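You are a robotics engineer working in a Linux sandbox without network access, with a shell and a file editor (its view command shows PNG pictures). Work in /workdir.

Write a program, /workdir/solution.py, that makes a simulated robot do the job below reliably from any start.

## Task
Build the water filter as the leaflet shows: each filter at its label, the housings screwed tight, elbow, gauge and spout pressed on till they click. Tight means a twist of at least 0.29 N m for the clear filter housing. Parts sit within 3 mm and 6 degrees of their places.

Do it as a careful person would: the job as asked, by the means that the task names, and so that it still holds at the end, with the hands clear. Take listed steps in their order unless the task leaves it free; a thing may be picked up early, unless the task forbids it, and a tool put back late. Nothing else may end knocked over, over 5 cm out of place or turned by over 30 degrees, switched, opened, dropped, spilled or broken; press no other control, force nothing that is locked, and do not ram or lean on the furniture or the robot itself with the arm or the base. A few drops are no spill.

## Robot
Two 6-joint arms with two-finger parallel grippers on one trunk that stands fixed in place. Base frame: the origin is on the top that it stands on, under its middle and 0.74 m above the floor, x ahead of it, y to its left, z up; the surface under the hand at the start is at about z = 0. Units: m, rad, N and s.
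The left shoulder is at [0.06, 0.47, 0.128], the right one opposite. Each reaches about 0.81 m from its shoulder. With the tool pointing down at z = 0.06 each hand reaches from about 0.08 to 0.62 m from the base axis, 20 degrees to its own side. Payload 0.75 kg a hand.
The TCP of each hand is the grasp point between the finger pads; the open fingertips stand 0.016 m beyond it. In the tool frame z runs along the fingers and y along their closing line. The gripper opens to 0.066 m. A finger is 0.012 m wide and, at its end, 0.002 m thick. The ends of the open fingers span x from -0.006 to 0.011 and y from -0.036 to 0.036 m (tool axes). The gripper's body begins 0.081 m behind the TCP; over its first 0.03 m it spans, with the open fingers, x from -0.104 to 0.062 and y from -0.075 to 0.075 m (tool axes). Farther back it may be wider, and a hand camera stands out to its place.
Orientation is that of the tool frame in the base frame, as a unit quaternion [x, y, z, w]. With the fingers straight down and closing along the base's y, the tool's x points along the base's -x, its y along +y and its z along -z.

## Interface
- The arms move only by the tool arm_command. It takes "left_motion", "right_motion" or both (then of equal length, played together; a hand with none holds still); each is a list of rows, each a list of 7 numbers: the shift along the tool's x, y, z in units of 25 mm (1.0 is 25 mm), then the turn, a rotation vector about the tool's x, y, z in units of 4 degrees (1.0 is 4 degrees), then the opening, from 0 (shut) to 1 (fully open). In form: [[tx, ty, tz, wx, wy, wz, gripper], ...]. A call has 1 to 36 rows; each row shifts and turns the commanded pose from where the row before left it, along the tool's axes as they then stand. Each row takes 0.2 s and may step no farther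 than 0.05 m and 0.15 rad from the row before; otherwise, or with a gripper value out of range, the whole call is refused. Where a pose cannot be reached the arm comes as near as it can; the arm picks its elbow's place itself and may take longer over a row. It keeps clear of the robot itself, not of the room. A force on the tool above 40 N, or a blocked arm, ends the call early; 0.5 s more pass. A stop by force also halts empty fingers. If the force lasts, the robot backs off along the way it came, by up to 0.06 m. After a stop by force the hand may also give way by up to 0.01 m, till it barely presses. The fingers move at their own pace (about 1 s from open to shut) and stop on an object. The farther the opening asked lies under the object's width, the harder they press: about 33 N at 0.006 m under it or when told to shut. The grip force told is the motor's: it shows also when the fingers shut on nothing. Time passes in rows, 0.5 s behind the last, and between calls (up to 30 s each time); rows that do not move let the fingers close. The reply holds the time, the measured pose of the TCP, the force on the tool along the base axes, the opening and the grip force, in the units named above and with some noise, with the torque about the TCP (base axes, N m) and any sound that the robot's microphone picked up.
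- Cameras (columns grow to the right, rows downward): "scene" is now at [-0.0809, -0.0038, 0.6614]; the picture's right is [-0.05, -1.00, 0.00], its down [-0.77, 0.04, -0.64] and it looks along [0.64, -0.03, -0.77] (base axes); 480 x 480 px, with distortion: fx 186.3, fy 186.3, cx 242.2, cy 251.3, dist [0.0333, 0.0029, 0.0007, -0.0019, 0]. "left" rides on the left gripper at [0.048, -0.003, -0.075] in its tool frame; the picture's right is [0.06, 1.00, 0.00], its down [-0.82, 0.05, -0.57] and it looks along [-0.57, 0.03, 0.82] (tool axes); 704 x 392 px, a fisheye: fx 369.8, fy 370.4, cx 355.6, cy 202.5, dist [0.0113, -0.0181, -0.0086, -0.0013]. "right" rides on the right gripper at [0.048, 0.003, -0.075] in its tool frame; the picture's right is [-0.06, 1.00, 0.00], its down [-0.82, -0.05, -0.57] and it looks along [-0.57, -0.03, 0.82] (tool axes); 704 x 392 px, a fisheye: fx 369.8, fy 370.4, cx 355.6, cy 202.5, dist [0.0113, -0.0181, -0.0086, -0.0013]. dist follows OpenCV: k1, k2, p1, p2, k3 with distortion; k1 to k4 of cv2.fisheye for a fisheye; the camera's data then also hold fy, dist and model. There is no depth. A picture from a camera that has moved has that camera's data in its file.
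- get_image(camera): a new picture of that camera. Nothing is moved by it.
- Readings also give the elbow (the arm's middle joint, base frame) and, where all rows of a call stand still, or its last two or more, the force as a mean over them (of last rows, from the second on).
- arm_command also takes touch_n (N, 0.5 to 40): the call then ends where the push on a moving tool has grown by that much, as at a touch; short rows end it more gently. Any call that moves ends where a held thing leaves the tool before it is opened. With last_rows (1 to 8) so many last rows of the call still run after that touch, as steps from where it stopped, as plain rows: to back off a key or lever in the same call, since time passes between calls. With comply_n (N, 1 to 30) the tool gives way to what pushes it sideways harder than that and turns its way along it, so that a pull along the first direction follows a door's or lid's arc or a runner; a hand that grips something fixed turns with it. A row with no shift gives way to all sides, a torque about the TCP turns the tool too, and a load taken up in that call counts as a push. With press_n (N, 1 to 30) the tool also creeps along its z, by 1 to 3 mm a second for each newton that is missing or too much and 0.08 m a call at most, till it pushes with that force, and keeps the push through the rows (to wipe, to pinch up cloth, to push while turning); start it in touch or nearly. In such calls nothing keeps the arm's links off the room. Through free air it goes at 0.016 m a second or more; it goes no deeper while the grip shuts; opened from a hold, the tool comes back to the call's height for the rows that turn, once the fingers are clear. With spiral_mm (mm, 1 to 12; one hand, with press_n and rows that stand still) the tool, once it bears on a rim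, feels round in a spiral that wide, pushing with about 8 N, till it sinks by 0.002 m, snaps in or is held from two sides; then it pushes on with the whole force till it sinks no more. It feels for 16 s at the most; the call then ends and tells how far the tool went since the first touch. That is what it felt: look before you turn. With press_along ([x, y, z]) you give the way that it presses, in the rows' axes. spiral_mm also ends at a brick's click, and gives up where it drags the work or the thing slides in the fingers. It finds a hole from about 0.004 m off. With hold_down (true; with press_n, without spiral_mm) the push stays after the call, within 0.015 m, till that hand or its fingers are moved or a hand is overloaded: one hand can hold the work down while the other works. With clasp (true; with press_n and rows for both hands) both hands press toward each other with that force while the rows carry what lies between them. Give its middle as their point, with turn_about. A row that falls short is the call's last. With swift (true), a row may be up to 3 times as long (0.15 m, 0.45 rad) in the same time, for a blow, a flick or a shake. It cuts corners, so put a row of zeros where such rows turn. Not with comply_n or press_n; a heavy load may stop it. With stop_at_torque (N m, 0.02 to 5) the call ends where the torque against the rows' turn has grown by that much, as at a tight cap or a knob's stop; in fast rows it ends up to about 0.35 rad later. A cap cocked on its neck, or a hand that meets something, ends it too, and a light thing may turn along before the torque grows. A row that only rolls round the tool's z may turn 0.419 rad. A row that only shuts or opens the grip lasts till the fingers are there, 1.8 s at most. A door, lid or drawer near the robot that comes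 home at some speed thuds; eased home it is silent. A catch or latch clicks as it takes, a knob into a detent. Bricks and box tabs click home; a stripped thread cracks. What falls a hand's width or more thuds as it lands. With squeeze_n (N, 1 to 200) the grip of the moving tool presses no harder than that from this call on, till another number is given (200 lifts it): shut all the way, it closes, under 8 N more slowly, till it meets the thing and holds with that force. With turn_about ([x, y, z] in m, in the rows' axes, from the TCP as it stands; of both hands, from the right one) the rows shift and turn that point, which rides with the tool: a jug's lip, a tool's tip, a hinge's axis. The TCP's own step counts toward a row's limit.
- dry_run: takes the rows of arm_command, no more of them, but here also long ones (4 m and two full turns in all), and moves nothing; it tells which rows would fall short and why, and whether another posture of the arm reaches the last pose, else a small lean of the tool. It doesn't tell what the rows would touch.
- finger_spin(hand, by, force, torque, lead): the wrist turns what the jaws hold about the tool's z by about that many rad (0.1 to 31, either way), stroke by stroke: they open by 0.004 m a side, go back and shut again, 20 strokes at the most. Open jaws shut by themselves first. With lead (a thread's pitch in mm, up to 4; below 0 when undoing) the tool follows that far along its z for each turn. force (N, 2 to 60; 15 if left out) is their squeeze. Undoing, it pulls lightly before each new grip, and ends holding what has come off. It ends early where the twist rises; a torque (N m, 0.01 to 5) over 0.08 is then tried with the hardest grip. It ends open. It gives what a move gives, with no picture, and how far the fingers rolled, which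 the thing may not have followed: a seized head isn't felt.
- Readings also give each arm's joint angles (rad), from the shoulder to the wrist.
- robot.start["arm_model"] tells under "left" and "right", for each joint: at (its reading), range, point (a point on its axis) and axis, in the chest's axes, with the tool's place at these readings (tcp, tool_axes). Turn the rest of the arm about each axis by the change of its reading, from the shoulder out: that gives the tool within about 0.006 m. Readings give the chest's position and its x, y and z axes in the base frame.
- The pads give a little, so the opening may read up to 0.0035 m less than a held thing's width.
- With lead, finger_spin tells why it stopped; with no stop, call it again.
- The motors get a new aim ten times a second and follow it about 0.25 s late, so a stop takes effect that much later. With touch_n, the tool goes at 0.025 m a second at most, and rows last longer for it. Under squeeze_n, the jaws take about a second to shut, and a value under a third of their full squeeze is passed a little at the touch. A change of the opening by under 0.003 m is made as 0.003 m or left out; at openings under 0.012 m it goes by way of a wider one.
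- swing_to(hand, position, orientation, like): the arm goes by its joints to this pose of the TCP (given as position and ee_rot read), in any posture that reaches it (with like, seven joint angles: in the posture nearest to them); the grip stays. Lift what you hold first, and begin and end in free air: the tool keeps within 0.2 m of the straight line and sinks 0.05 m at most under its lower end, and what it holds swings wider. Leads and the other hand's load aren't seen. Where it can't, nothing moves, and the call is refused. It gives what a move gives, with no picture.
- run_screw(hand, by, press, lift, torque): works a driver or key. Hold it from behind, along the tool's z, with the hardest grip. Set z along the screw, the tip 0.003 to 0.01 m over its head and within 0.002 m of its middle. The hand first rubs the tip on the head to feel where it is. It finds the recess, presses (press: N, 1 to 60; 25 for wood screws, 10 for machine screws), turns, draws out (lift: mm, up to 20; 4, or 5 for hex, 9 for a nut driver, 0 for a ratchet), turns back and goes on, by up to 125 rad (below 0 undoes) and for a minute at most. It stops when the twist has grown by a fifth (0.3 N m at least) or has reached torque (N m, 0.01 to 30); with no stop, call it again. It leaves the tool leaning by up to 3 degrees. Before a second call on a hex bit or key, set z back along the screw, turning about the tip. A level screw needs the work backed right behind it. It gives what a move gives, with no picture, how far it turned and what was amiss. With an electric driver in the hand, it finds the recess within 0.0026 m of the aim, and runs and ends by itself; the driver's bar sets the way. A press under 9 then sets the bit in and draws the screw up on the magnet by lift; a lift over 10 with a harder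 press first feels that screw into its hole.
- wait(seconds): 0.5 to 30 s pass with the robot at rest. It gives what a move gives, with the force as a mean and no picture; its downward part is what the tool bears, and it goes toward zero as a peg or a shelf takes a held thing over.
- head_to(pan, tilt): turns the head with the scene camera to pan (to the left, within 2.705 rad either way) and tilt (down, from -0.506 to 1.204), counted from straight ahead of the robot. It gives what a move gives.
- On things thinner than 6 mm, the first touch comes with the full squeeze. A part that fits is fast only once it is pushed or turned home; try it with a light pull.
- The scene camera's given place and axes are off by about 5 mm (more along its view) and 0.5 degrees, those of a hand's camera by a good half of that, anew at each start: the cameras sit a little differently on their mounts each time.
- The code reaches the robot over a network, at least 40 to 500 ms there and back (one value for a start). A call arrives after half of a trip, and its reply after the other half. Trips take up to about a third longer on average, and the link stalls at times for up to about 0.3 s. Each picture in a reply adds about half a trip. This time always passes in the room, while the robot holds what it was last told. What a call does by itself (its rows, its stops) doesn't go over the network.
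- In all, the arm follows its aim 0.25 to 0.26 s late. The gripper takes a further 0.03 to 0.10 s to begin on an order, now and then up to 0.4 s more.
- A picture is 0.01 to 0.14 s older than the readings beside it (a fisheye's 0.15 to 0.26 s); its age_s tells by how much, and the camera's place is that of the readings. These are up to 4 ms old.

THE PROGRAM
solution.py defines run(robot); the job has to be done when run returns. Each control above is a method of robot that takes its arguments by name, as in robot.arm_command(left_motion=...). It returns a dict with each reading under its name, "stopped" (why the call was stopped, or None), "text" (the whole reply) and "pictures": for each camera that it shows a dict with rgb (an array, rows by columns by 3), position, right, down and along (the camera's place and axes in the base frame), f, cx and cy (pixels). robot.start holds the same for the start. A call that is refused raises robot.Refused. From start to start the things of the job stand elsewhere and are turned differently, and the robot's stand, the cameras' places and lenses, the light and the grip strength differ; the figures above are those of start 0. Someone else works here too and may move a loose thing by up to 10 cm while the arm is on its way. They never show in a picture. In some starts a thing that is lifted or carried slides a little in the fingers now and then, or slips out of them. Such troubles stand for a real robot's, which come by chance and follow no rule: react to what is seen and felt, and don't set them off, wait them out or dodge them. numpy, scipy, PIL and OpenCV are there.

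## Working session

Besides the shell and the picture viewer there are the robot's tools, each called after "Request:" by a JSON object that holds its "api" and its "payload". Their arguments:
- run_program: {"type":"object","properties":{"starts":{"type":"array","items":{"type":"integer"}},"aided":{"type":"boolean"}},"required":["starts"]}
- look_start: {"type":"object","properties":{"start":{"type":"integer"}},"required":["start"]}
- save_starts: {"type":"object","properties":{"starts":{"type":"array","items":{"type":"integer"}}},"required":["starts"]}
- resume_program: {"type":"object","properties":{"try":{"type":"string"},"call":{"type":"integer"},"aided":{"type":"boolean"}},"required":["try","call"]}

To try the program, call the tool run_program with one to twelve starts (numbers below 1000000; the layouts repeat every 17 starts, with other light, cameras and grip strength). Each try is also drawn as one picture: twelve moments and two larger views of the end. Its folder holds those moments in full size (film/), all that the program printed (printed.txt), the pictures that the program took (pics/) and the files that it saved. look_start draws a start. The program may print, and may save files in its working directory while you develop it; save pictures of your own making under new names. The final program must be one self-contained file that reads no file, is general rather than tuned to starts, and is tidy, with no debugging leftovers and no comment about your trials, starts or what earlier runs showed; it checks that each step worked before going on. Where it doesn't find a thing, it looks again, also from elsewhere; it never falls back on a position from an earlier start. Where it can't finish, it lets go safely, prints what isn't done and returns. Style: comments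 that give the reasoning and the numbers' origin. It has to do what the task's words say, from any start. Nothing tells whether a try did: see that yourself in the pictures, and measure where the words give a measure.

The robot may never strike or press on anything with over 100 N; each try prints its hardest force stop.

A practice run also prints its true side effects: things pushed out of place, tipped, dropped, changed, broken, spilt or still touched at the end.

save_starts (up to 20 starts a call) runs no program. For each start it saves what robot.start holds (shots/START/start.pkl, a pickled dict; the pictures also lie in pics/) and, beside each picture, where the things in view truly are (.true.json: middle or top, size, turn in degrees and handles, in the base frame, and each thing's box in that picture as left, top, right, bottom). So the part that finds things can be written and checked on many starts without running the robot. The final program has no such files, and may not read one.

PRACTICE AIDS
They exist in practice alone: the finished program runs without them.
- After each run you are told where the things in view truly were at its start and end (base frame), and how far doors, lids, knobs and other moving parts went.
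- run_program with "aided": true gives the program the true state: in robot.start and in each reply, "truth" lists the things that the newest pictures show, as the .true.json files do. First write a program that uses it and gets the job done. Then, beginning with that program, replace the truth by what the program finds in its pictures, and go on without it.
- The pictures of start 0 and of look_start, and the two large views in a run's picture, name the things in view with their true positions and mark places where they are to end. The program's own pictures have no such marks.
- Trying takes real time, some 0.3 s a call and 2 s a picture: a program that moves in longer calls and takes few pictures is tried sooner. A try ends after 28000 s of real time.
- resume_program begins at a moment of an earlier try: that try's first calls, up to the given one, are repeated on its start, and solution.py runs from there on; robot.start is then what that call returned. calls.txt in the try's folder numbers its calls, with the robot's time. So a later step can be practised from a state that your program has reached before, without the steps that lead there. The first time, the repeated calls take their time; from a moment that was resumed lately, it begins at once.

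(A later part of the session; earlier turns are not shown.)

```bash
cd /workdir && cat src/40_room.py src/50_lookout.py
```

```text
# ------------------------------------------------------------------ ways through the room
# Choices are made by cost: about 1 for a mild drawback, infinite for the impossible.

# The table, the wall behind it, and the scene camera's pole with its foot.
FURNITURE = [box((-200, 750), (-900, 900), (-100, 0)), box((745, 900), (-900, 900), (0, 900)),
             post(62, 0, 35), post(38, 0, 700)]
TALLEST = 200                                          # mm: the spout in its tray
AIM = 22 * DEG                                         # from the tool's z, just over the fingertips


class Room:
    """What is known to stand where, and how the arms get about between it."""

    def __init__(self, robot):
        self.link = Link(robot)
        self.arms = [Arm(self.link, side) for side in ("left", "right")]
        self.things = []
        self.unseen = [box((185, 750), (-600, 600), (0, TALLEST))]    # taken as full till looked at
        self.chance = np.random.default_rng(0)
        self.whim = 0.0                                # noise on all costs, so that retries differ

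    def other(self, arm):
        return self.arms[arm is self.arms[0]]

    def solids(self, *without):
        held = [arm.held for arm in self.arms]
        return FURNITURE + self.unseen + [
            solid for thing in self.things if thing not in (*without, *held) for solid in thing.solids()]

    def effort(self, arm, q):
        """The cost of postures: a long way there, a twisted or straight wrist, a straight elbow."""
        cost = (0.2 * np.abs(q - arm.q).max(-1) + 0.4 * np.abs(q[..., 3])
                + 3 * np.maximum(0.6 - q[..., 4], 0) + 4 * np.maximum(0.6 + arm.crook - q[..., 2], 0)
                + self.whim * self.chance.random(q.shape[:-1]))
        unfolded = norm((arm.bones(q)[2] - arm.shoulder)[..., :2]) > 0.15
        return np.where(unfolded, cost, np.inf)

    def crowd(self, cost, arm, postures, solids, gap=None, least=4 * MM, ample=15 * MM):
        """Add to each cost what the tightest of its postures costs."""
        room = np.where(np.isfinite(cost), ample, 0)
        for q in postures:
            room[np.isnan(q[..., 0])] = 0
            left = room > least
            if left.any():
                room[left] = np.minimum(room[left], arm.clearance(q[left], solids, gap, load=False))
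        return np.where(room > least, cost + 3 * ((ample - room) / (ample - least)) ** 2, np.inf)

    def route(self, arm, goal):
        """Rows of joint angles: straight up, across as low as is clear, straight down."""
        other = self.other(arm)
        solids = self.solids() + other.solids() + (other.held.solids() if other.held else [])
        ends = arm.tool_at(np.array([arm.q, goal]))
        for height in np.arange(ends[:, 2, 3].min(), 0.43, 0.035):
            up, down = (arm.joints_near(shift(z=np.linspace(0, rise, int(rise / 0.012) + 2)) @ end)
                        for end, rise in zip(ends, np.maximum(height - ends[:, 2, 3], 0)))
            count = int(np.abs(up[-1] - down[-1]) @ [40, 30, 25, 12, 12, 6]) + 2
            path = np.vstack([up, np.linspace(up[-1], down[-1], count), down[::-1]])
            room = arm.clearance(path, solids, max(arm.gap, arm.reading("finger_gap")))
            # Going straight up or down is exact, so 3 mm will do there, or what the end leaves.
            needed = np.repeat([min(3 * MM, room[0] - MM), 15 * MM, min(3 * MM, room[-1] - MM)],
                               [len(up), count, len(down)])
            if (room >= needed).all() and np.abs(np.diff(path, axis=0)).max() < 0.4:
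                return self.pace(arm, path, room)
        return None

    @staticmethod
    def pace(arm, path, room):
        """Cut a path into rows: within a row's limits, and the shorter the less room there is."""
        tools = arm.tool_at(path)
        steps = np.array([to_vector(step) for step in inverse(tools[:-1]) @ tools[1:]])
        speed = np.clip(np.minimum(room[:-1], room[1:]) / 0.03, 0.35, 1)
        rows = np.max([norm(steps[:, :3]) / 0.038 / speed, norm(steps[:, 3:]) / 0.125,
                       np.abs(np.diff(path, axis=0)).max(1) / 0.16], 0)
        rows = np.r_[0, np.cumsum(rows + 1e-9)]
        ticks = np.linspace(0, rows[-1], int(rows[-1]) + 2)[1:]
        return np.transpose([np.interp(ticks, rows, joint) for joint in path.T])

    def go(self, arm, goal, rest=2):
        """Move to a posture; the rest at the end outlasts the age of the next picture."""
        path = self.route(arm, goal)
        if path is None:
            self.park(self.other(arm))
            path = self.route(arm, goal)
        self.travel(arm, path, rest)

    @staticmethod
    def travel(arm, path, rest):
        if path is None:
            raise Trouble(f"no clear way for the {arm.side} arm")
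        arm.follow(path, rest)
        if norm((arm.tool - arm.tool_at(path[-1]))[:3, 3]) > 0.02:
            raise Trouble(f"the {arm.side} arm fell short")

    def park(self, arm):
        """Straight ahead of its shoulder and over everything, out of the scene camera's way."""
        goal = arm.joints_near(pinch((300, arm.shoulder[1] / MM, 280), 0, 0))
        if np.abs(goal - arm.q).max() > 0.1:
            self.travel(arm, self.route(arm, goal), 0)

    def make_room(self, arm, postures):
        if arm.clearance(np.array(postures), self.other(arm).solids(), OPEN).min() < 20 * MM:
            self.park(self.other(arm))

    def face(self, arm, marks, span, elevation, azimuth=None, roll=0, subject=None, coming=()):
        """Point a hand's camera at some marks, from as near to the given span and direction
        (degrees) as can be, clear of the solids that are coming. Gives whether it could."""
        choices = lattice(range(0, 360, 20), (20, 32, 44, 56, 68, 78), (1, 1.25, 1.6))
        around, down, farther = choices.T
        eyes = (shift(*np.mean(marks, 0)) @ turn("z", around * DEG) @ turn("y", (90 + down) * DEG)
                @ shift(z=-span * farther))
        q = arm.joints_for(eyes @ turn("z", roll * DEG) @ turn("y", AIM) @ shift(*-arm.eye()[:3, 3]))
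        cost = self.effort(arm, q) + 5 * (farther - 1) + np.abs(down - elevation) / 15
        if azimuth is not None:
            cost += np.abs(wrap((around - azimuth) * DEG)) / (25 * DEG)
        cost = self.crowd(cost, arm, [q], self.solids(), OPEN, 16 * MM, 30 * MM)
        cost = self.crowd(cost, arm, [q], list(coming), OPEN, 28 * MM, 39 * MM)
        left = np.argsort(cost)[:60]
        sight = in_sight(np.array(marks), eyes[left, None, :3, 3], self.solids(subject)[
            len(FURNITURE + self.unseen):] + list(coming))
        cost = cost[left] + 10 * (1 - sight.mean(1))
        if not np.isfinite(cost.min()):
            return False
        best = left[cost.argmin()]
        LOG("  face", arm.side, choices[best], "cost %.1f sight %.1f" % (cost.min(), sight.mean(1)[cost.argmin()]))  #DEV
        if not in_sight(np.array(marks), eyes[best, :3, 3], self.other(arm).solids()).all():
            self.park(self.other(arm))
        arm.gap = OPEN
        self.go(arm, q[best])
        return True


# ------------------------------------------------------------------ finding things

FLOOR, RAILS = 4 * MM, 12 * MM                         # what parts rest on in a tray
# How large an arm's errors are likely to be (see Arm), from the robot's description.
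LIKELY_ERRORS = np.array([20, 15, 15, 50, 40, 15, 8, 8, 3, 7, 7, 7, 4, 4, 4, 6, 6, 3]) / 1000
# Views of the base that between them move every joint: the point looked at along the base (m),
# span (m), elevation, azimuth from the shoulder's direction, and the camera's roll (degrees).
CALIBRATION_VIEWS = [(0, 0.30, 68, 0, 0), (0, 0.19, 78, 0, 120), (0.05, 0.18, 32, 50, 0),
                     (0, 0.18, 20, 0, 0), (-0.05, 0.18, 32, -50, 0), (0, 0.17, 78, 0, -120)]


def span_of(half, step):
    return np.linspace(-half, half, 2 * int(round(half / step)) + 1)


def by_colour(colours):
    """The indices of the white, the black and the orange one among three colours."""
    logs = np.log(colours)
    orange = np.argmax(logs[:, 0] - logs[:, 2])
    black, white = [k for k in np.argsort(logs.sum(1)) if k != orange]
    return white, black, orange


class Lookout(Room):
    """Finds the things, and keeps track of them."""

    def __init__(self, robot):
        super().__init__(robot)
        self.base, self.leaflet = Thing("base", BASE), Thing("leaflet", LEAFLET)
        self.trays = [Thing("left tray", LEFT_TRAY), Thing("right tray", RIGHT_TRAY)]
        self.rings, self.filters, self.housings = (
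            [Thing(name, kind) for _ in SOCKETS]
            for name, kind in (("ring", RING), ("filter", FILTER), ("housing", HOUSING)))
        self.fittings = [Thing("elbow", ELBOW), Thing("gauge", GAUGE), Thing("spout", SPOUT)]
        self.things = [self.base, self.leaflet, *self.trays, *self.rings, *self.filters,
                       *self.housings, *self.fittings]
        self.mounted = {}                              # what is on the base: its pose there
        self.labels = None                             # their colours

    def look(self, arm):
        picture = self.link.call("get_image", camera=arm.side)["pictures"][arm.side]
        tool = arm.tool_at(arm.unchain(camera_pose(picture) @ inverse(arm.mount)))
        view = View(picture, tool @ arm.eye(),
                    [apply(tool, finger(side, arm.reading("finger_gap"))) for side in (1, -1)])
        view.screens = self.other(arm).solids()
        return view

    def best_fit(self, thing, guesses, loose, views, reaches=(6, 4, 3)):
        """Fit from each guess and leave the thing at the best result; gives that fit."""
        results = []
        for thing.pose in guesses:
            results.append((fit(thing, loose, views, self.things, reaches), thing.pose))
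        result, thing.pose = max(results, key=lambda result: result[0][0])
        return result

    # ---- the large things, and the arms' errors

    def overview(self):
        """Base, trays and leaflet, to about a centimetre, from the scene camera."""
        for arm in self.arms:
            self.park(arm)
        picture = self.link.call("get_image", camera="scene")["pictures"]["scene"]
        views = [View(picture, camera_pose(picture))]
        spots = shift(*lattice(np.arange(0.1, 0.6, 0.006), span_of(0.4, 0.006)).T)
        sockets = best_poses(BASE.core, spots, views, 6 * MM, 20)
        choices = {self.base: (sockets[:, None] @ turn("z", span_of(np.pi, 0.09))).reshape(-1, 4, 4)}
        for thing, x, y in zip([*self.trays, self.leaflet], (0.35, 0.35, 0.6), (0.35, -0.35, 0)):
            grid = lattice(x + span_of(0.15, 0.01), y + span_of(0.2, 0.01), span_of(0.35, 0.07))
            choices[thing] = shift(*grid.T[:2]) @ turn("z", grid[:, 2])
        for thing, poses in choices.items():
            guesses = best_poses(thing.kind.edges, poses, views, 8 * MM, 3)
            share = self.best_fit(thing, guesses, spread(10, 0.01, 0.01, 3), views, (3, 2))[0]
            SEEN("overview", thing, share)  #DEV
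            if share < 0.3:
                thing.pose = None
                raise Trouble(f"the {thing.name} isn't in sight")

    def calibrate(self):
        """Find both arms' errors from views of the base, whose shape is known."""
        sightings, colours, first = [], [], self.base.pose
        for arm, outward in zip(self.arms, (1, -1)):
            bearing = np.arctan2(*(self.base.place - arm.shoulder)[1::-1]) / DEG
            seen = 0
            for along, span, elevation, azimuth, roll in CALIBRATION_VIEWS:
                marks = apply(self.base.pose, [(along, 0, PIN * MM)])
                if self.face(arm, marks, span, elevation, bearing - outward * azimuth,
                             outward * roll, self.base):
                    view, guess = self.look(arm), self.base.pose
                    share, covariance = self.find_base(view, (0.05, 0.03, 0.02)[min(seen, 2)])
                    SEEN("calibration", self.base, share)  #DEV
                    if share > 0.45:
                        seen += 1
                        covariance += np.diag(spread(0.3, 0.3, 0.08, 0.08) ** 2)   # the arm's play
                        sightings.append((arm, arm.q, inverse(view.pose) @ self.base.pose,
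                                          np.linalg.cholesky(inverse(covariance)).T))
                        colours.append(self.label_colours(view))
                        self.explain(sightings, first)
                    else:
                        self.base.pose = guess
            if seen < 5:
                raise Trouble(f"the {arm.side} hand's camera didn't find the base")
            self.park(arm)
        self.labels = np.nanmedian(colours, 0)
        SEEN("calibrated", self.base)  #DEV
        LOG("labels", self.labels.round().tolist())  #DEV

    def find_base(self, view, half):
        steps = span_of(half, 0.004)
        poses = nudge(self.base.pose, lattice(steps, steps, [0], [0], [0], span_of(0.09, 0.03)))
        guesses = best_poses(BASE.edges, poses, [view], 4 * MM, 3)
        self.best_fit(self.base, guesses, spread(10, 10, 3, 3), [view], (14, 10, 6))
        return fit(self.base, spread(10, 10, 3, 3), [view], self.things, (4, 3))[:2]

    def explain(self, sightings, first):
        """Set the arms' errors and the base's place so that all sightings agree."""
        likely = np.r_[LIKELY_ERRORS, LIKELY_ERRORS, 0.015, 0.015, 0.03]

        def misfit(values):
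            self.arms[0].errors, self.arms[1].errors, (x, y, yaw) = np.split(values * likely, [18, 36])
            self.base.pose = nudge(first, [x, y, 0, 0, 0, yaw])
            misses = [values]
            for arm, q, base, weight in sightings:
                seen = arm.tool_at(q) @ arm.eye() @ base
                misses.append(weight @ np.r_[seen[:3, 3] - self.base.place,
                                             to_vector(seen @ inverse(self.base.pose))[3:]])
            return np.concatenate(misses)

        values = np.zeros(len(likely))
        for _ in range(3):
            misses = misfit(values)
            slopes = np.transpose([misfit(step) - misses for step in values + 1e-4 * np.eye(39)]) / 1e-4
            values = values - np.linalg.lstsq(slopes, misses, rcond=None)[0]
        worst = np.abs(misfit(values)).max()
        LOG("  misfit %.1f" % worst, norm(misfit(values)[39:].reshape(-1, 6)).round(1))  #DEV
        if worst > 6:
            misfit(0 * values)
            raise Trouble("the views of the base disagree; it may have been moved")

    def label_colours(self, view):
        points = apply(self.base.pose, np.c_[LABELS, [PLATE] * 3] * MM)
        pixels = view.project(points)[None]
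        shown = ((sample(view.clear, pixels)[0] > 0)
                 & in_sight(points, view.pose[:3, 3], self.base.solids() + view.screens))
        return np.where(shown[:, None], sample(view.colour, pixels)[0], np.nan)

    # ---- the parts

    def views_round(self, arm, place, turned=0):
        """Three steep views of a place, so that nothing stays hidden behind a neighbour."""
        bearing = np.arctan2(*(place - arm.shoulder)[1::-1]) / DEG
        return [self.look(arm) for azimuth in np.sign(arm.shoulder[1]) * np.array([95, 0, -95])
                if self.face(arm, [[*place[:2], 0.03]], 0.32, 68, bearing + azimuth + turned)]

    def search(self, thing, views, place, half):
        """Look for a part round a place, where no other is known to be. Gives whether it's found."""
        kind, last = thing.kind, thing.pose
        heights = [FLOOR / 2] + [RAILS] * (kind is RING)
        spots = lattice(place[0] + span_of(half, 0.004), place[1] + span_of(half, 0.004), heights)
        for other in self.things:
            if other is not thing and other.pose is not None and other not in self.trays:
                spots = spots[norm(spots[:, :2] - other.place[:2]) > 0.028]
        hulls = [skin([solid]) for other in self.filters + self.housings if other is not thing
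                 for solid in other.solids(opaque=True)]
        masked = [view.without(hulls) for view in views]
        poses, results = best_poses(kind.core, shift(*spots.T), masked, 3 * MM, 300), []
        while len(poses) and len(results) < 6:
            pose = home_in(kind.core, poses[0], masked, spread(2, 1, kind.lean, 0), (2.5, 1.5))
            if not kind.round:
                pose = home_in(kind.edges, best_turn(kind, pose, masked), masked,
                               spread(1, 1, kind.lean / 2, 4), (2.5, 1.5))
            thing.pose = pose
            share = fit(thing, spread(3, 2, kind.lean, 4), views, self.things, (3, 2))[0]
            results.append((share * score(kind.edges, thing.pose[None], masked, 1.5 * MM)[0], share, thing.pose))
            poses = poses[norm(poses[:, :3, 3] - poses[0, :3, 3]) > 0.015]
        self.results=results #DEV
        merit, share, thing.pose = max(results, key=lambda result: result[0])
        SEEN("search", thing, share)  #DEV
        if share < kind.enough:
            thing.pose = last
        return share >= kind.enough

    def survey(self):
        """Find every part, tall ones first, and put the filters in the order of the labels."""
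        lots = [self.housings + self.rings, self.filters + self.fittings[::-1]]
        for arm, tray, lot in list(zip(self.arms, self.trays, lots))[::-1]:
            for turned in (0, 35, -35):
                views = self.views_round(arm, tray.place, turned)
                lot = [thing for thing in lot if not self.search(thing, views, tray.place,
                                                                 0.24 if turned else 0.14)]
                if not lot:
                    break
            else:
                raise Trouble(f"no {lot[0].name} was found")
```

```bash
cd /workdir && cat dev/devlib.py dev/t_survey.py dev/pre2.py dev/c6.py build.sh dev/m.py && cat dev/mock.py
```

```text
import pickle, time as _time, traceback
np.set_printoptions(precision=1, suppress=True, linewidth=200)
_OUT=[None]; _CALLS=[]; _LAST={}; _ALL={}
def LOG(*a):
    if _OUT[0] is None: _OUT[0]=open('out.txt','w')
    print('[%d %.0fs]'%(len(_CALLS)-1,_LAST.get('time',0)),*a,file=_OUT[0],flush=True)
_STD=('time','left_','right_','chest','head pan','left joints allow','right joints allow','taken','stops so far')
def truth_thing(t):
    KINDS={'base':BASE,'ring':RING,'sediment':FILTER,'carbon':FILTER,'resin':FILTER,'housing':HOUSING,'elbow':ELBOW,'gauge':GAUGE,'spout':SPOUT,'leaflet':LEAFLET,'grey tray':LEFT_TRAY}
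    n=[k for k in KINDS if k in t['name']]
    if not n: return None
    n=n[0];K=KINDS[n]
    if 'pose' in t: T=Thing(n,K if n!='grey tray' or t['pose'][1,3]>0 else RIGHT_TRAY,t['pose']);T.tilt=0;return T
    R=turn('z',t['yaw']*DEG);h=t['size'][2]
    off={'base':(0,0.012),'elbow':(0.008,0),'spout':(0,0.032)}.get(n,(0,0))
    if n=='spout': R=R@turn('x',t['tilt']*DEG)
    if n in('leaflet','grey tray'): R=R@turn('z',np.pi/2)
    if n=='grey tray' and t['size'][0]<0.21: K=RIGHT_TRAY
    T=Thing(n,K,shift(*t['centre'])@R@shift(*off,-h/2));T.tilt=t['tilt'];return T
def SEEN(msg,thing,share=None):
    ts=[t for t in map(truth_thing,_LAST.get('truth',[])) if t and t.kind is thing.kind]
    if msg=='calibrated' and ts: _ALL['gauge']=thing.pose@inverse(ts[0].pose)
    for t in ts: t.pose=_ALL.get('gauge',np.eye(4))@t.pose
    o='%s %s %s'%(msg,thing.name,'' if share is None else '%.2f'%share)
    if thing.pose is not None:
        o+=' at %s lean %.1f'%(thing.place/MM,lean_of(thing.pose)/DEG)+('' if thing.kind.round else ' yaw %.1f'%(yaw_of(thing.pose)/DEG))
        if ts:
            t=min(ts,key=lambda t:norm(t.place-thing.place))
            o+=' ERR %s'%((thing.place-t.place)/MM)+('' if thing.kind.round else ' %.1f'%(wrap(yaw_of(thing.pose)-yaw_of(t.pose))/DEG))+(' tilt %s'%t.tilt if t.tilt else '')+(' '+t.name if t.kind is FILTER else '')
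    LOG(o)
def _light(reply):
    r=dict(reply)
    if r.get('pictures'): r['pictures']={c:{k:v for k,v in p.items() if k!='rgb'} for c,p in r['pictures'].items()}
    return r
class DEVROBOT:
    def __init__(s,robot):
        s.robot=robot;s.start=robot.start;s.Refused=robot.Refused;_CALLS.append(('start',{},_light(robot.start),_time.time()));_LAST.update(_light(robot.start))
    def __getattr__(s,name):
        def f(**args):
            try: reply=getattr(s.robot,name)(**args)
            except s.Refused as e:
                _CALLS.append((name,args,str(e),_time.time()));raise
            _CALLS.append((name,args,_light(reply),_time.time()));_LAST.update(_light(reply))
            extra=[l for l in reply['text'].split('\n') if l and not l.startswith(_STD)]
            if extra or reply['stopped']: LOG('  >>',name,{k:v for k,v in args.items() if 'motion' not in k},extra,reply['stopped'] if not extra else '')
            if len(_CALLS)%50==0: DEVSAVE()
            return reply
        return f
def DEVSAVE():
    pickle.dump(_CALLS,open('calls.pkl','wb'))
def run(robot):
    w=Lookout(DEVROBOT(robot))
    try:
        w.overview()
        w.unseen=[box((-125,125),(-105,105),(0,TALLEST),t.pose) for t in w.trays]
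        w.calibrate();LOG([a.errors*1000 for a in w.arms])
        w.survey()
    except Exception: LOG(traceback.format_exc())
    finally: DEVSAVE()
import sys,pickle,time,json
for f in('10_geom','20_shapes','25_vision','30_arm','40_room','50_lookout'): exec(open(f'/workdir/src/{f}.py').read())
exec(open('/workdir/dev/cals.py').read());exec(open('/workdir/dev/devlib.py').read());exec(open('/workdir/dev/layouts.py').read());_OUT[0]=sys.stdout
from PIL import Image
np.set_printoptions(precision=2, suppress=True, linewidth=200)
class R_: pass
def arms(st):
    r=R_();r.start=pickle.load(open(f'/workdir/shots/{st}/start.pkl','rb'));A={}
    for h in('left','right'):
        A[h]=Arm(Link(r),h)
        if (st,h) in CALS: A[h].errors=np.array(CALS[st,h]);A[h].errors[8]-=0.002
    return A
def view(A,l):
    h=l[1];p=l[2]['pictures'][h]
    if h=='scene': return View(p,camera_pose(p))
    a=A[h];q=a.unchain(camera_pose(p)@inverse(a.mount));T=a.tool_at(q);g=l[3].get(h+'_finger_gap',0.066) if len(l)>3 and isinstance(l[3],dict) else 0.066
    v=View(p,T@a.eye(),[apply(T,finger(s,g)) for s in(1,-1)]);v.tool=T;v.q=q;v.rgb=p['rgb'];return v
def draw(v,things,others=(),k=3,box=None,size=None):
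    pts=[]
    for t in things:
        e=visible_edges(t,v,others)
        if len(e)==0: continue
        P,N,sc,off,ok=find_edges(e,t.pose,v,3);pts.append(np.c_[v.project(P),ok&(abs(off)<1.2)])
    pts=np.vstack(pts) if pts else np.array([[352,196,0]])
    if box is None:
        p0=pts if len(things)==1 else v.project(apply(things[0].pose,things[0].kind.edges[:,:3]))
        c=(p0[:,:2].min(0)+p0[:,:2].max(0))/2;r=max(np.ptp(p0[:,:2],axis=0).max()/2+12,30);box=(c[0]-r,c[1]-r,c[0]+r,c[1]+r);k=(size or 330)/(2*r)
    im=cv2.warpAffine(np.uint8(np.clip((v.colour-12)*(0.75+0.25*v.clear[...,None])+[0,0,30]*(1-v.clear[...,None]),0,255)),np.array([[k,0,-k*box[0]],[0,k,-k*box[1]]]),(int(round(k*(box[2]-box[0]))),int(round(k*(box[3]-box[1])))),flags=cv2.INTER_CUBIC)
    for u in pts: cv2.circle(im,(int((u[0]-box[0])*k*16),int((u[1]-box[1])*k*16)),20,(0,255,0) if u[2] else (255,0,0),-1,cv2.LINE_AA,4)
    return np.ascontiguousarray(im[::-1,::-1] if v.fisheye else im)
def sheet(ims,cols,out='/tmp/a.png'):
    while len(ims)%cols: ims.append(ims[0]*0)
    Image.fromarray(np.vstack([np.hstack(ims[i:i+cols]) for i in range(0,len(ims),cols)])).save(out)
_L={}
def log(n):
    import glob
    if n not in _L: _L[n]=pickle.load(open(glob.glob(f'/workdir/runs/{n}*/log.pkl')[0],'rb'))
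    return _L[n]
def truths(l): return [t for t in map(truth_thing,l[2]['truth']) if t]
import glob,re
class Run:
    def __init__(s,n,st):
        s.d=glob.glob(f'/workdir/runs/{n}_start{st}')[0];s.C=pickle.load(open(s.d+'/calls.pkl','rb'));s.st=st;s.text=open(s.d+'/out.txt').read()
        r=R_();r.start=s.C[0][2];r.Refused=KeyError;s.r=r;s.w=Lookout(r)
        E=re.findall(r'array\(\[(.*?)\]\)',s.text)
        for a,e in zip(s.w.arms,E[-2:]): a.errors=np.array(eval(e))/1000
        s.pics=[i for i,c in enumerate(s.C) if c[0]=='get_image']
        m=re.findall(r'calibrated base +at \[(.*?)\].*yaw (\S+)',s.text)[-1];b=shift(*np.array(m[0].split(),float)/1000)@turn('z',float(m[1])*DEG)
        s.G=b@inverse([t for t in layout(st) if t.kind is BASE][0].pose)
    def rgb(s,i):
        c=s.C[i][1]['camera'];f=sorted(f for f in glob.glob(s.d+'/pics/*.png') if not f.split('/')[-1].startswith('000'))
        return np.array(Image.open(f[s.pics.index(i)]))
    def view(s,i):
        for c in s.C[1:i]:
            if isinstance(c[2],dict): s.w.link.state.update(c[2])
        h=s.C[i][1]['camera'];rep=copy.deepcopy(s.C[i][2]);rep['pictures'][h]['rgb']=s.rgb(i);s.r.get_image=lambda camera:rep
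        v=View(rep['pictures'][h],camera_pose(rep['pictures'][h])) if h=='scene' else s.w.look(s.w.arms[h=='right']);v.rgb=rep['pictures'][h]['rgb'];return v
    def truth(s,i=None):
        T=layout(s.st) if i is None else [t for t in map(truth_thing,s.C[i][2]['truth']) if t]
        for t in T: t.pose=s.G@t.pose
        return T
exec(open('/workdir/dev/pre2.py').read())
SEEN=lambda *a:0
for st in map(int,sys.argv[1:]):
    R=Run('018',st);T=R.truth();w=R.w;o=[];t0=time.time()
    for th in w.things[:4]: th.pose=[u for u in T if u.kind is th.kind][0].pose
    for lot,P,tray in((w.filters+w.fittings[::-1],R.pics[13:16],w.trays[1]),(w.housings+w.rings,R.pics[-3:],w.trays[0])):
        V=[R.view(i) for i in P]
        for th in lot:
            w.search(th,V,tray.place,0.14)
            if th in w.filters[:2]+w.rings[:2]+w.housings[:2]: continue
            def good(p): return any(norm(p[:2,3]-u.place[:2])<0.009 and (th.kind.round or abs(wrap(yaw_of(p)-yaw_of(u.pose)))<0.12) for u in T if u.kind is th.kind)
            g=[(r[0],r[1],k) for k,r in enumerate(w.results) if good(r[2])] or [(0,0,9)];b=[r[:2] for r in w.results if not good(r[2])] or [(0,0)]
            o.append('%s %.2f/%.2f#%d vs %.2f/%.2f'%(th.name[0],*max(g),*max(b)))
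    print(st,' | '.join(o).replace('0.','.'),'%.1fs'%(time.time()-t0),flush=True)
#!/bin/bash
# build.sh dev [tail.py] | final
cd /workdir
if [ "$1" = final ]; then cat src/*.py | grep -v '#DEV' > ${2:-solution.py}
else cat src/*.py dev/devlib.py $2 > ${3:-solution.py}; fi
import sys,os,glob,ast
tail=os.environ.get('TAIL');src=''.join(open(f).read() for f in sorted(glob.glob('/workdir/src/*.py'))+['/workdir/dev/devlib.py']+([tail] if tail else [])+['/workdir/dev/mock.py'])
for st in map(int,sys.argv[1:]):
    os.makedirs(f'/tmp/m/{st}',exist_ok=True);os.chdir(f'/tmp/m/{st}');open('all.py','w').write(src)
    g={};exec(compile(src,f'/tmp/m/{st}/all.py','exec'),g);m=g['Mock'](st,ast.literal_eval(os.environ.get('EV','[]')));t0=g['_time'].time()
    g['run'](m);print(st,m.verdict(),'sim %.0fs cpu %.0fs calls %d pics %d real %.0fs'%(m.t,m.own,len(g['_CALLS']),m.npic,g['_time'].time()-t0),m.worst,flush=True)
    from PIL import Image;Image.fromarray(m.last).save('last.png')
"""A crude stand-in for the robot: kinematics, dead bands, supports, a ray caster.  exec'd after the solution."""
import json,sys
exec(open('/workdir/dev/layouts.py').read())
WHITE,BLUEC,BLACK,ORANGE,GREY=(215,212,208),(40,90,170),(25,25,28),(200,110,40),(115,118,128)
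def looks(t):
    k=t.kind
    if k is BASE:
        o=[(box((-199,199),(-66,42),(0,33.3)),WHITE)]+[(post(r,30,z,x,y),c) for x,y in SOCKETS for r,z,c in((23.2,51.4,BLUEC),(6,68,(20,50,110)))]+[(post(5,30,47.4,x,y),BLUEC) for x,y in NIPPLES]
        for (x,y),c in zip(LABELS,(WHITE,BLACK,ORANGE)): o+=[(box((x-7.3,x+7.3),(y-7.3,y+7.3),(33,34)),BLACK),(box((x-6,x+6),(y-6,y+6),(33,34.05)),c)]
        return o+[(box((-196,196),(-63,39),(0,33.95)),WHITE)]
    if k is RING:
        P=[(26.25*np.cos(a),26.25*np.sin(a),2) for a in np.linspace(0,2*np.pi,25)]
        return [(rod(np.array(a)*1.05-np.array(b)*.05,b,2.25),BLACK) for a,b in zip(P,P[1:])]
    if k is FILTER: return [(post(18.5,0,99),{'sediment':WHITE,'carbon':BLACK,'resin':ORANGE}[t.name]),(post(19,95,99.8),WHITE),(post(19,0,5),WHITE),(post(7,95,99.85),BLACK)]
    if k is HOUSING: return [(post(28.5,0,22),BLUEC),(post(27,22,120.5),None)]
    if k is ELBOW: return [(post(10.5,0,18),WHITE),(post(8.5,18,35.5),WHITE),(rod((0,0,26.5),(-24,0,26.5),7.2),WHITE),(rod((0,0,26.5),(-27,0,26.5),6),BLUEC)]
    if k is GAUGE: return [(post(10,0,24),(150,130,60)),(post(20,24,35.4),(50,50,55)),(post(18.5,24,35.5),WHITE),(post(2,24,36.1),BLACK),(box((0,15),(-.5,.5),(35,36),DIAL[0]),(200,30,30))]+[(box((14,17),(-.4,.4),(35,35.6),d),BLACK) for d in DIAL]
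    if k is SPOUT: return [(post(11,0,41),(170,170,175)),(post(4.2,40,151),(170,170,175))]+[(rod(a,b,4.2),(170,170,175)) for a,b in zip(NECK[::2],NECK[2::2])]
    if k is LEAFLET: return [(box((0,2),(-210,210),(2,293),shift(-0.097)@turn('y',25.5*DEG)),WHITE)]
    hx,hy=140,110 if k is LEFT_TRAY else 100
    return [(s,GREY) for s in k.solids]+[(box((-hx,hx),(-hy,hy),(0,4)),GREY)]
class Mock:
    class Refused(Exception): pass
    def __init__(s,st,events=()):
        s.start=pickle.load(open(f'/workdir/shots/{st%17}/start.pkl','rb'));s.rng=np.random.default_rng(st);s.T=layout(st);s.t=0;s.events=list(events)
        s.base=[t for t in s.T if t.kind is BASE][0];s.A={};s.rays={};s.heard=[];s.worst=(1,'');s.npic=0;s.cpu=_time.process_time();s.own=0
        for t in s.T: t.screw=0;t.snapped=False;t.pushed=False;t.torque=0
        for h in('left','right'):
            l=Link(s);a=s.A[h]=Arm(l,h);a.errors=s.rng.normal(size=18)*LIKELY_ERRORS*0.8;a.j=a.q;a.cmd=a.chain(a.j+a.sag(a.j))[-1];a.g=OPEN;a.F=0;a.M=0;a.squeeze=33
        s.start['truth']=s.truth()
    def truth(s): return [{'name':t.name,'pose':t.pose.copy()} for t in s.T]
    def support(s,t,p):
        r=apply(inverse(s.base.pose),[p])[0]/MM
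        if abs(r[0])<200 and -67<r[1]<43:
            ds=min(norm(r[:2]-np.array(SOCKETS)));dn=min(norm(r[:2]-np.array(NIPPLES)))
            if t.kind is RING: z=(34 if t.pushed else 44) if ds<2.5 else 52
            elif t.kind is FILTER: z=52 if ds<2.5 or r[2]<66 else 68
            elif t.kind is HOUSING: z=47-9*min(t.screw/20,1) if ds<2 or r[2]<50.5 else 52
            else: z=(34 if t.snapped else 35) if dn<2 or r[2]<46 else 48
            return z*MM
        for tr in s.T:
            if tr.kind in(LEFT_TRAY,RIGHT_TRAY) and (abs(apply(inverse(tr.pose),[p])[0,:2])<[0.14,0.105]).all(): return 0.012 if t.kind is RING else 0.004
        return 0
    def drop(s,t):
        t.pose=upright(t.pose);t.pose[2,3]=s.support(t,t.place)
        r=apply(inverse(s.base.pose),[t.place])[0]/MM;P=np.array(SOCKETS+NIPPLES);d=norm(r[:2]-P)
        if d.min()<5 and r[2]<{RING:50,FILTER:60,HOUSING:50}.get(t.kind,40): t.pose[:2,3]=apply(s.base.pose,[[*P[d.argmin()]*MM,0]])[0,:2]
    def row(s,a,row,opt):
        row=np.array(row);v=row[:6]*ROW_UNITS;a.cmd=a.cmd@from_vector(v);T0=a.tool_at(a.j)
        c=a.unchain(a.cmd@shift(*s.rng.normal(size=3)*0.0002));c=np.clip(c,a.ends[:,0]-0.02,a.ends[:,1]+0.02);sag=a.sag(c);c=c-sag
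        d=np.array([2.4e-3,-sag[1]*31/36,6.5e-3,3e-3,3.2e-3,3e-3]);a.j=np.clip(a.j,c-d,c+d);T=a.tool_at(a.j);a.F=0;a.M=0;stop=None
        def block(depth):
            a.F=2000*depth;a.j=a.joints_near(shift(z=depth)@T)
        t=a.held
        if t:
            if t.kind is HOUSING and t.place[2]<0.05 and t.place[2]>0.03:
                t.screw+=wrap(yaw_of(T@a.hold)-yaw_of(T0@a.hold));t.screw=min(t.screw,20+a.squeeze*0.02/5)
                a.M=0.05+max(0,t.screw-20)*5;t.torque=max(t.torque,a.M)
                if a.M>0.05+opt.get('stop_at_torque',9): stop='torque'
            p=(T@a.hold)[:3,3];depth=s.support(t,p)-p[2]
            if depth>0:
                block(depth)
                if t.kind in(ELBOW,GAUGE,SPOUT) and p[2]+depth<0.036 and p[2]+depth>0.033 and a.F>15 and not t.snapped: t.snapped=True;s.heard.append('heard: snap')
            t.pose=a.tool_at(a.j)@a.hold
            for e in s.events:
                if e[0] in('slip','slide') and e[1] in t.name and t.place[2]>0.06:
                    s.events.remove(e);LOG('MOCK',e)
                    if e[0]=='slip': s.drop(t);a.held=None;stop='the held thing left the tool'
                    else: a.hold=inverse(T)@shift(z=-0.006)@T@a.hold
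                    break
        else:
            tip=apply(T,lattice([-0.003,0.008],[0],[TIP]));tip=tip[tip[:,2].argmin()]
            for t in s.T:
                if norm(tip[:2]-t.place[:2])<0.012:
                    if t.kind is RING and 0.046<a.g<0.055 and t.place[2]>0.03:
                        if tip[2]<0.039: t.pushed=True;s.drop(t)
                        if tip[2]<0.038: block(0.038-tip[2])
                    if t.kind in(ELBOW,GAUGE) and a.g<0.003 and tip[2]<t.place[2]+0.036:
                        block(t.place[2]+0.036-tip[2])
                        if a.F>15 and not t.snapped: t.snapped=True;s.drop(t);s.heard.append('heard: snap')
                for e in s.events:
                    if e[0]=='move' and e[1] in t.name and norm(tip-t.place)<e[3]:
                        s.events.remove(e);LOG('MOCK',e);D=shift(*e[2])
                        for u in s.T:
                            if u is t or t is s.base and 0.03<u.place[2] and not any(b.held is u for b in s.A.values()): u.pose=D@u.pose
                        break
        g=row[6]*OPEN;only=not v.any()
        if only and abs(g-a.g)>0.002 and not(a.held and g<a.g): s.t+=0.7
        if not only: g=np.clip(g,a.g-0.013,a.g+0.013)
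        if a.held and g>a.g+0.001: s.drop(a.held);a.held=None
        if not a.held and g<a.g:
            for t in s.T:
                if not hasattr(t.kind,'grips'): continue
                p=apply(inverse(t.pose)@T,[PAD])[0];y=(inverse(t.pose)@T)[:3,1]
                if not -0.001<p[2]<t.kind.height+0.003: continue
                w=t.kind.widths[0];mid=np.zeros(2)
                if t.kind is RING: mid=unit(p[:2])*0.02625
                if t.kind is ELBOW and abs(y[0])>0.7: w=0.0355;mid=np.array([-0.00925,0])
                off=np.r_[p[:2]-mid,0];side=off@y
                if g<w<a.g and abs(side)<(a.g-w)/2 and norm(off-side*y)<0.005:
                    LOG('MOCK gripped',t.name,'off',off/MM,'z %.1f'%(p[2]/MM))
                    if t.place[2]<0.03: t.pose=t.pose@shift(*side*y)
                    a.held=t;a.hold=inverse(T)@t.pose;a.g=w
        if not a.held: a.g=g
        o=s.A['left' if a.side=='right' else 'right'];o.link.state[o.side+'_finger_gap']=o.g
        if v.any(): s.trace.append((a.j.copy(),a.g))
        if stop: a.cmd=a.chain(a.j+a.sag(a.j))[-1]
        return stop
    def enter(s): d=_time.process_time()-s.cpu;s.t+=d+0.25;s.own+=d
    def arm_command(s,left_motion=None,right_motion=None,**opt):
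        s.enter();a=s.A['left' if left_motion else 'right'];rows=left_motion or right_motion;s.heard=[];s.trace=[];stop=None
        a.squeeze=min(33,opt.get('squeeze_n',a.squeeze))
        for r in rows:
            v=np.array(r[:6])*ROW_UNITS
            if not np.isfinite(r).all() or norm(v[:3])>0.05 or norm(v[3:])>(0.15 if v[:5].any() else 0.419) or not 0<=r[6]<=1 or len(rows)>36: raise s.Refused('row %s'%v)
        for r in rows:
            s.t+=0.2;stop=s.row(a,r,opt)
            if stop: break
        s.t+=0.5
        if s.trace:
            o=s.A['left' if a.side=='right' else 'right'];Q=np.array([q for q,_ in s.trace]);g=s.trace[-1][1]
            for n,sol in[(t.name,t.solids()) for t in s.T if t is not a.held and t.kind is not RING]+[('furniture',FURNITURE),('other arm',o.solids(o.j))]:
                c=a.clearance(Q,sol,g,load=False).min()
                if c<0.0015: LOG('MOCK CLOSE',a.side,n,'%.1f'%(c/MM))
                s.worst=min(s.worst,(round(c,4),n))
        r={'stopped':stop,'text':'\n'.join(s.heard),'time':s.t,'pictures':{},'truth':s.truth()}
        for h,a in s.A.items():
            T=a.chain(a.j)[-1];j=np.zeros(7);j[a.real]=a.j*a.sign
            r.update({h+'_position':T[:3,3].round(4),h+'_joint angles':j.round(3),h+'_finger_gap':a.g,h+'_gripper_force':33*bool(a.held),h+'_wrist_force':[0,0,round(a.F+3,1)],h+'_moment':[0,0,a.M]})
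        s.cpu=_time.process_time();return r
    def get_image(s,camera):
        s.enter();p=dict(s.start['pictures'][camera]);H,W=p['rgb'].shape[:2];s.npic+=1
        if camera=='scene': C=camera_pose(p)@from_vector([.004,-.004,.005,.006,-.005,.004])
        else:
            a=s.A[camera];N=a.chain(a.j)[-1]@a.mount;C=a.tool_at(a.j)@a.eye()
            p.update(position=N[:3,3].round(4),right=N[:3,0].round(4),down=N[:3,1].round(4),along=N[:3,2].round(4))
        if camera not in s.rays:
            K=np.array([[p['f'],0,p['cx']],[0,p['fy'],p['cy']],[0,0,1]]);uv=np.stack(np.meshgrid(np.arange(W),np.arange(H)),-1).reshape(-1,1,2).astype(float)
            xy=(cv2.fisheye if p['model']=='fisheye' else cv2).undistortPoints(uv,K,np.array(p['dist'],float)).reshape(H,W,2)
            s.rays[camera]=np.float32(unit(np.dstack([np.clip(xy,-9,9),np.ones((H,W))])))+np.float32(1e-7),View(p,C)
        rays,V=s.rays[camera];V.pose=C;D=rays@np.float32(C[:3,:3].T)
        depth=np.where(D[...,2]<-0.05,-C[2,3]/D[...,2],9).astype(np.float32);x=C[0,3]+depth*D[...,0]
        im=(np.float32([150,100,62])*(1+0.1*np.sin(x*300)+0.06*np.sin(x*1100))[...,None]).astype(np.float32);im[(x>0.75)|(depth>5)]=(120,108,100)
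        items=[(t.pose@P,z,c) for t in s.T for (P,z),c in looks(t)]
        for h,a in s.A.items():
            a.link.state[h+'_finger_gap']=a.g
            if h!=camera: items+=[(P,z*0.85,(30,30,30)) for P,z in a.solids(a.j)]
        G=lattice(*[[-1,0,1]]*3)
        for P,z,c in sorted(items,key=lambda i:i[2] is None):
            pts=apply(P,G*z[:3])
            if ((pts-C[:3,3])@C[:3,2]).max()<0: continue
            uv=V.project(pts);m=2+0.1*np.ptp(uv,axis=0).max();(u0,v0),(u1,v1)=np.clip(uv.min(0)-m,0,[W,H]).astype(int),np.clip(uv.max(0)+m,0,[W,H]).astype(int)
            if u1<=u0 or v1<=v0: continue
            d=np.moveaxis(D[v0:v1,u0:u1]@np.float32(P[:3,:3]),-1,0)+np.float32(1e-9);o=np.float32((C[:3,3]-P[:3,3])@P[:3,:3]);z=np.float32(z)
            def slab(k): m=-o[k]/d[k];w=z[k]/abs(d[k]);return m-w,m+w
            n2,f2=slab(2)
            if z[3]:
                A=d[0]**2+d[1]**2;B=(o[0]*d[0]+o[1]*d[1])/A;E=B*B-(o[0]**2+o[1]**2-z[3]**2)/A;w=np.sqrt(np.maximum(E,0));n,f=-B-w,-B+w
            else:
                (n0,f0),(n1,f1)=slab(0),slab(1);n,f=np.maximum(n0,n1),np.minimum(f0,f1)
            near=np.maximum(n,n2);hit=(near<np.minimum(f,f2))&(near>0)&(near<depth[v0:v1,u0:u1]);sub=im[v0:v1,u0:u1]
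            if c is None: sub[hit]=sub[hit]*0.8+np.float32([150,180,200])*0.2
            else: sub[hit]=np.float32(c)*np.where(n2>n,1,0.8)[hit][:,None];depth[v0:v1,u0:u1][hit]=near[hit]
        p['rgb']=np.uint8(np.clip(cv2.GaussianBlur(im,(0,0),0.8)+s.rng.standard_normal((H,W,1),np.float32)*2,0,255));s.last=p['rgb']
        s.cpu=_time.process_time();return {'stopped':None,'text':'','pictures':{camera:p},'truth':s.truth()}
    def verdict(s):
        bad=[]
        for t in s.T:
            r=inverse(s.base.pose)@t.pose;k={'sediment':0,'carbon':1,'resin':2,'elbow':0,'gauge':1,'spout':2}.get(t.name)
            if not hasattr(t.kind,'grips'): continue
            P=np.array(SOCKETS if t.kind.round else NIPPLES);P=P if k is None else P[k:k+1]
            ok=norm(r[:2,3]/MM-P).min()<3 and abs(r[2,3]/MM-{FILTER:52,HOUSING:38}.get(t.kind,34))<1.5
            if not t.kind.round: ok&=t.snapped and abs(yaw_of(r))<4*DEG
            if t.kind is HOUSING: ok&=t.torque>0.3
            if not ok: bad.append(t.name)
        return 'BAD %s'%bad if bad else 'OK'
```

View /workdir/start0/pics/000_scene.png

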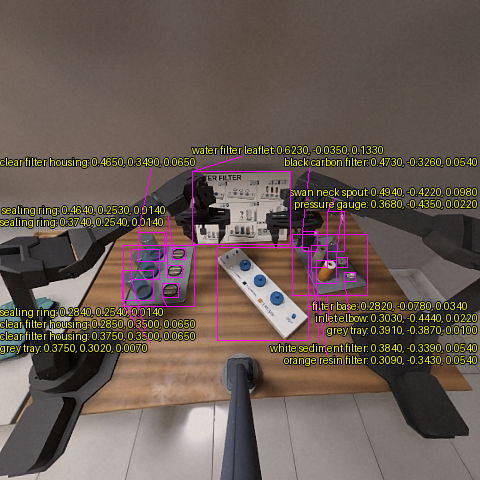

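```bash
cd /workdir && cat dev/explib.py dev/e7.py dev/e8.py dev/e9.py dev/layouts.py | cut -c1-260; ls runs | head -50
```

```text
class X:
    def __init__(s,robot,st):
        s.link=Link(robot)
        if 'arm_model' not in s.link.state or 'left' not in s.link.state['pictures']:
            s.link.state.update(START0)
        s.L=Arm(s.link,'left');s.R=Arm(s.link,'right')
        for a in(s.L,s.R): a.errors=np.array(CALS[st,a.side]); a.errors[8]-=0.002; a.gap=OPEN if a.reading('gripper_force')<2 else 0
        s.known={}
    def snap(s,c): return s.link.call('get_image',camera=c)
    def find(s,name,near=None):
        ts=[t for t in s.link.state['truth'] if name in t['name']]
        if near is not None: ts.sort(key=lambda t:norm(np.array(t['centre'])[:2]-near[:2]))
        return ts[0]
    def tell(s,name,near,msg=''):
        t=s.find(name,near);LOG(msg,t['name'],t['centre'],t['size'],'yaw',t['yaw'],'tilt',t['tilt'],t['foot_top_z'])
    def base(s):
        t=s.find('filter base');return shift(*t['centre'][:2],0.034)@turn('z',t['yaw']*DEG)
    def joint(s,a,T):
        q0=a.q;q1=a.joints_for(T);n=1
        while True:
            path=np.linspace(q0,q1,n+1);P=a.tool_at(path);st=np.array([to_vector(m) for m in inverse(P[:-1])@P[1:]])
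            if norm(st[:,:3]).max()<0.03 and norm(st[:,3:]).max()<0.11:break
            n+=1
        a.follow(path[1:])
    def up(s,a,z):
        T=a.tool;T[2,3]=z;a.line(T)
    def st(s,a,msg=''):
        LOG(msg,a.side,'tcp',np.round(a.tool[:3,3]*1000,1),'F',a.reading('wrist_force'),'M',a.reading('moment'),'gap',a.reading('finger_gap'),a.reading('gripper_force'),'slack',np.round(a.slack*1000,1))
    def watch(s,a,p,dist=0.2,az=None,el=35):
        if az is None: az=np.arctan2(*(np.array(p)-a.shoulder)[1::-1])
        R=turn('z',az)@turn('y',np.pi-(90-el-20)*DEG)
        c=np.array(p)-dist*np.array([np.cos(az)*np.cos(el*DEG),np.sin(az)*np.cos(el*DEG),-np.sin(el*DEG)])
        s.joint(a,shift(*(c-R[:3,:3]@a.eye()[:3,3]))@R)
def grip(p,az,tilt=0,pad=(0.0,0,0.012)):
    return shift(*p)@turn('z',az)@turn('y',np.pi-tilt*DEG)@shift(*-np.array(pad))
def bearing(a,p): return np.arctan2(p[1]-a.shoulder[1],p[0]-a.shoulder[0])
KJ=np.array([43,265,227,78,37,10.4])
def jac6(a):
    q=a.q;T=a.chain(q)[2];P=a.chain(q+1e-5*np.eye(6))[2]
    return np.array([np.r_[p[:3,3]-T[:3,3],Rotation.from_matrix(p[:3,:3]@T[:3,:3].T).as_rotvec()] for p in P]).T/1e-5
def tau(a): return jac6(a).T@np.r_[a.reading('wrist_force'),a.reading('moment')]
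KJ=np.array([65,215,410,52,75,9.])
def push(x,a,G,S,n,Fs):
    for F in Fs:
        T=G.copy();T[2,3]=a.tool[2,3];q=a.joints_for(T)
        a.play([q+[0,0.01,0.002,0,0,0]+a.jacobian(q,S).T@[0,0,-F]/KJ],rest=3);x.st(a,F)
        if 'snap' in x.link.state['text']: break
    a.play([a.q]);x.snap(a.side);x.tell(n,S)
def main(x):
    L,R=x.L,x.R;x.snap('scene');B=x.base()
    S=apply(B,[[-0.17,-0.02,0.037]])[0];L.gap=0
    G=grip(S,yaw_of(B),20,(0.0025,0,0.0145));x.joint(L,shift(z=0.13)@G);L.line(shift(z=0.008)@G,0.015,rest=3);L.settle(shift(z=0.006)@G,across=0.001,height=0.002);L.line(G,0.003,rest=2)
    push(x,L,G,S,'gauge',(3,6,9,12,14,16,18,20,22,24,26))
    x.up(L,0.13);L.jaws(OPEN);x.snap('left');x.tell('gauge',S);x.up(L,0.25)
    # side pictures of the gripper
    T=grip([0.2,0.0,0.27],bearing(L,[0.2,0]),0,(0,0,0));x.joint(L,T)
    x.watch(R,[0.2,0,0.35],0.26,az=1.3,el=0)
    for az,g in((0,OPEN),(0,0),(90,0.03),(-90,0.03),(45,OPEN)):
        L.gap=g;x.joint(L,grip([0.2,0.0,0.27],1.3-np.pi+az*DEG,0,(0,0,0)));x.link.call('wait',seconds=1);x.snap('right')
    L.gap=OPEN;x.joint(L,grip([0.2,0.2,0.27],-1));x.joint(R,grip([0.25,-0.3,0.25],0.5))
    p=np.array([0.476-0.0325-0.006,-0.3635,0.004]);n='spout'
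    for az,el in((-0.7,15),(0.2,15),(1.2,15),(1.57,10),(1.0,50),(0,50)):
        x.watch(R,p+[0.02,0,0.1],0.24,az=az,el=el);x.link.call('wait',seconds=1);x.snap('right')
    x.tell(n,p)
    x.watch(R,p+[0.02,0,0.1],0.24,az=1.0,el=30)
    for az in(1.0,1.57):
        x.watch(R,p+[0.0,0,0.03],0.15,az=az,el=25);x.link.call('wait',seconds=1);x.snap('right')
KJ=np.array([65,215,410,52,75,9.])
def push(x,a,G,S,n,Fs):
    for F in Fs:
        T=G.copy();T[2,3]=a.tool[2,3];q=a.joints_for(T)
        a.play([q+[0,0.01,0.002,0,0,0]+a.jacobian(q,S).T@[0,0,-F]/KJ],rest=3);x.st(a,F)
        if 'snap' in x.link.state['text']: break
    a.play([a.q]);x.snap(a.side);x.tell(n,S)
def main(x):
    L,R=x.L,x.R;x.snap('scene');B=x.base();n='spout'
    p=np.array([0.438,-0.3635,0.005]);S=apply(B,[[0.17,0.012,0]])[0];pad=(0.0025,0,0.010)
    T=grip(p+[0.005,0,0.062],np.pi/2,60,pad);R.gap=0.04
    x.joint(R,T@shift(z=-0.05));R.line(T,0.008,rest=3);R.settle(T,across=0.001,height=0.002);x.snap('right')
    R.jaws(0);x.st(R,'closed');x.snap('right');x.tell(n,p)
    R.line(shift(z=0.02)@T,0.005);R.line(shift(z=0.17)@T,rest=3);x.snap('right');x.tell(n,p,'lifted');x.st(R)
    G=grip(S+[0,0,0.062],100*DEG,60,pad);hold=inverse(G)@shift(*S)
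    x.joint(R,shift(z=0.13)@G);R.line(shift(z=0.022)@G,0.015,rest=4);R.settle(shift(z=0.018)@G,hold[:3,3]);x.snap('right');x.tell(n,S,'above');LOG(S)
    R.line(shift(z=0.004)@G,0.003,rest=3);x.st(R,'on');x.snap('right');x.tell(n,S)
    R.send([[0]*7]*5,press_n=5,spiral_mm=5,press_along=[float(v) for v in -R.tool[2,:3]]);x.st(R,'spiral');x.snap('right');x.tell(n,S);R.slack*=0
    R.jaws(OPEN);R.line(R.tool@shift(z=-0.05),rest=3);x.st(R);x.snap('right');x.tell(n,S,'released')
    G=grip(S+[0,0,0.075],135*DEG,60,pad)
    x.joint(R,G@shift(z=-0.05));R.line(G,0.008,rest=3);R.settle(G,across=0.001,height=0.002);R.jaws(0);x.st(R,'closed');x.snap('right');x.tell(n,S)
    R.follow(R.joints_for(np.array([grip(S+[0,0,0.075],a*DEG,60,pad) for a in range(130,69,-5)])),rest=3);x.st(R,'turned');x.snap('right');x.tell(n,S)
    G=grip(S+[0,0,0.075],70*DEG,60,pad)
    push(x,R,G,S,n,(3,6,9,12,14,16,18,20,20,20,20,20,22,24))
    R.follow(R.joints_for(np.array([shift(*S)@turn('z',a*DEG)@shift(*-S)@R.tool for a in range(3,22,3)])),rest=3);x.st(R,'turned');x.snap('right');x.tell(n,S)
    push(x,R,R.tool,S,n,(-8,-14))
    R.jaws(OPEN);R.line(R.tool@shift(z=-0.05),rest=3);x.snap('right');x.tell(n,S,'released')
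KJ=np.array([65,215,410,52,75,9.])
U=np.repeat([0.025,4*DEG],3)
def main(x):
    rng=np.random.default_rng(0);D=[]
    for a,o,sg in((x.L,x.R,1),(x.R,x.L,-1)):
        x.up(o,0.29);x.joint(o,grip([0.3,-sg*0.47,0.28],0));x.up(a,0.25)
        for k in range(3):
            r=(0.36,0.46,0.53)[k];az=-sg*1.1
            T=grip(a.shoulder*[1,1,0]+[r*np.cos(az),r*np.sin(az),0.12],az,0)
            x.joint(a,shift(z=0.05)@T);a.line(T,rest=3)
            c=a.q.copy();seq=[]
            def go(dq,rest=0):
                nonlocal c
                P=a.chain(np.array([c,c+dq]))[2];c=c+dq
                a.send([[*to_vector(inverse(P[0])@P[1])/U,1]]+[[0]*6+[1]]*rest);seq.append((c.copy(),a.q,tau(a),x.link.state['time']))
            for i in range(8): go(np.zeros(6))
            for s in [1]*8+[-1]*16+[1]*16: go(s*np.array([1.5,4,-2.5,1.5,2,2])/1000)
            D.append((a.side,r,seq))
        x.up(a,0.2);x.joint(a,grip([0.3,sg*0.2,0.28],0))
    pickle.dump(D,open('d.pkl','wb'))
def layout(s):
    th={}
    for c in ['scene','left','right']:
        for t in json.load(open(f'/workdir/shots/{s%17}/pics/000_{c}.true.json'))['things']:
            th.setdefault((t['name'],tuple(t['centre'])),t)
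    return [t for t in map(truth_thing,th.values()) if t]
002_start13
003_start13
004_start13
005_start11
005_start15
005_start6
006_start11
007_start11
008_start11
009_start11
010_start11
011_start11
012_start11
013_start11
014_start11
015_start11
016_start11
017_start11
017_start15
017_start6
018_start0
018_start1
018_start10
018_start12
018_start14
018_start2
018_start3
018_start4
018_start5
018_start7
018_start8
018_start9
```

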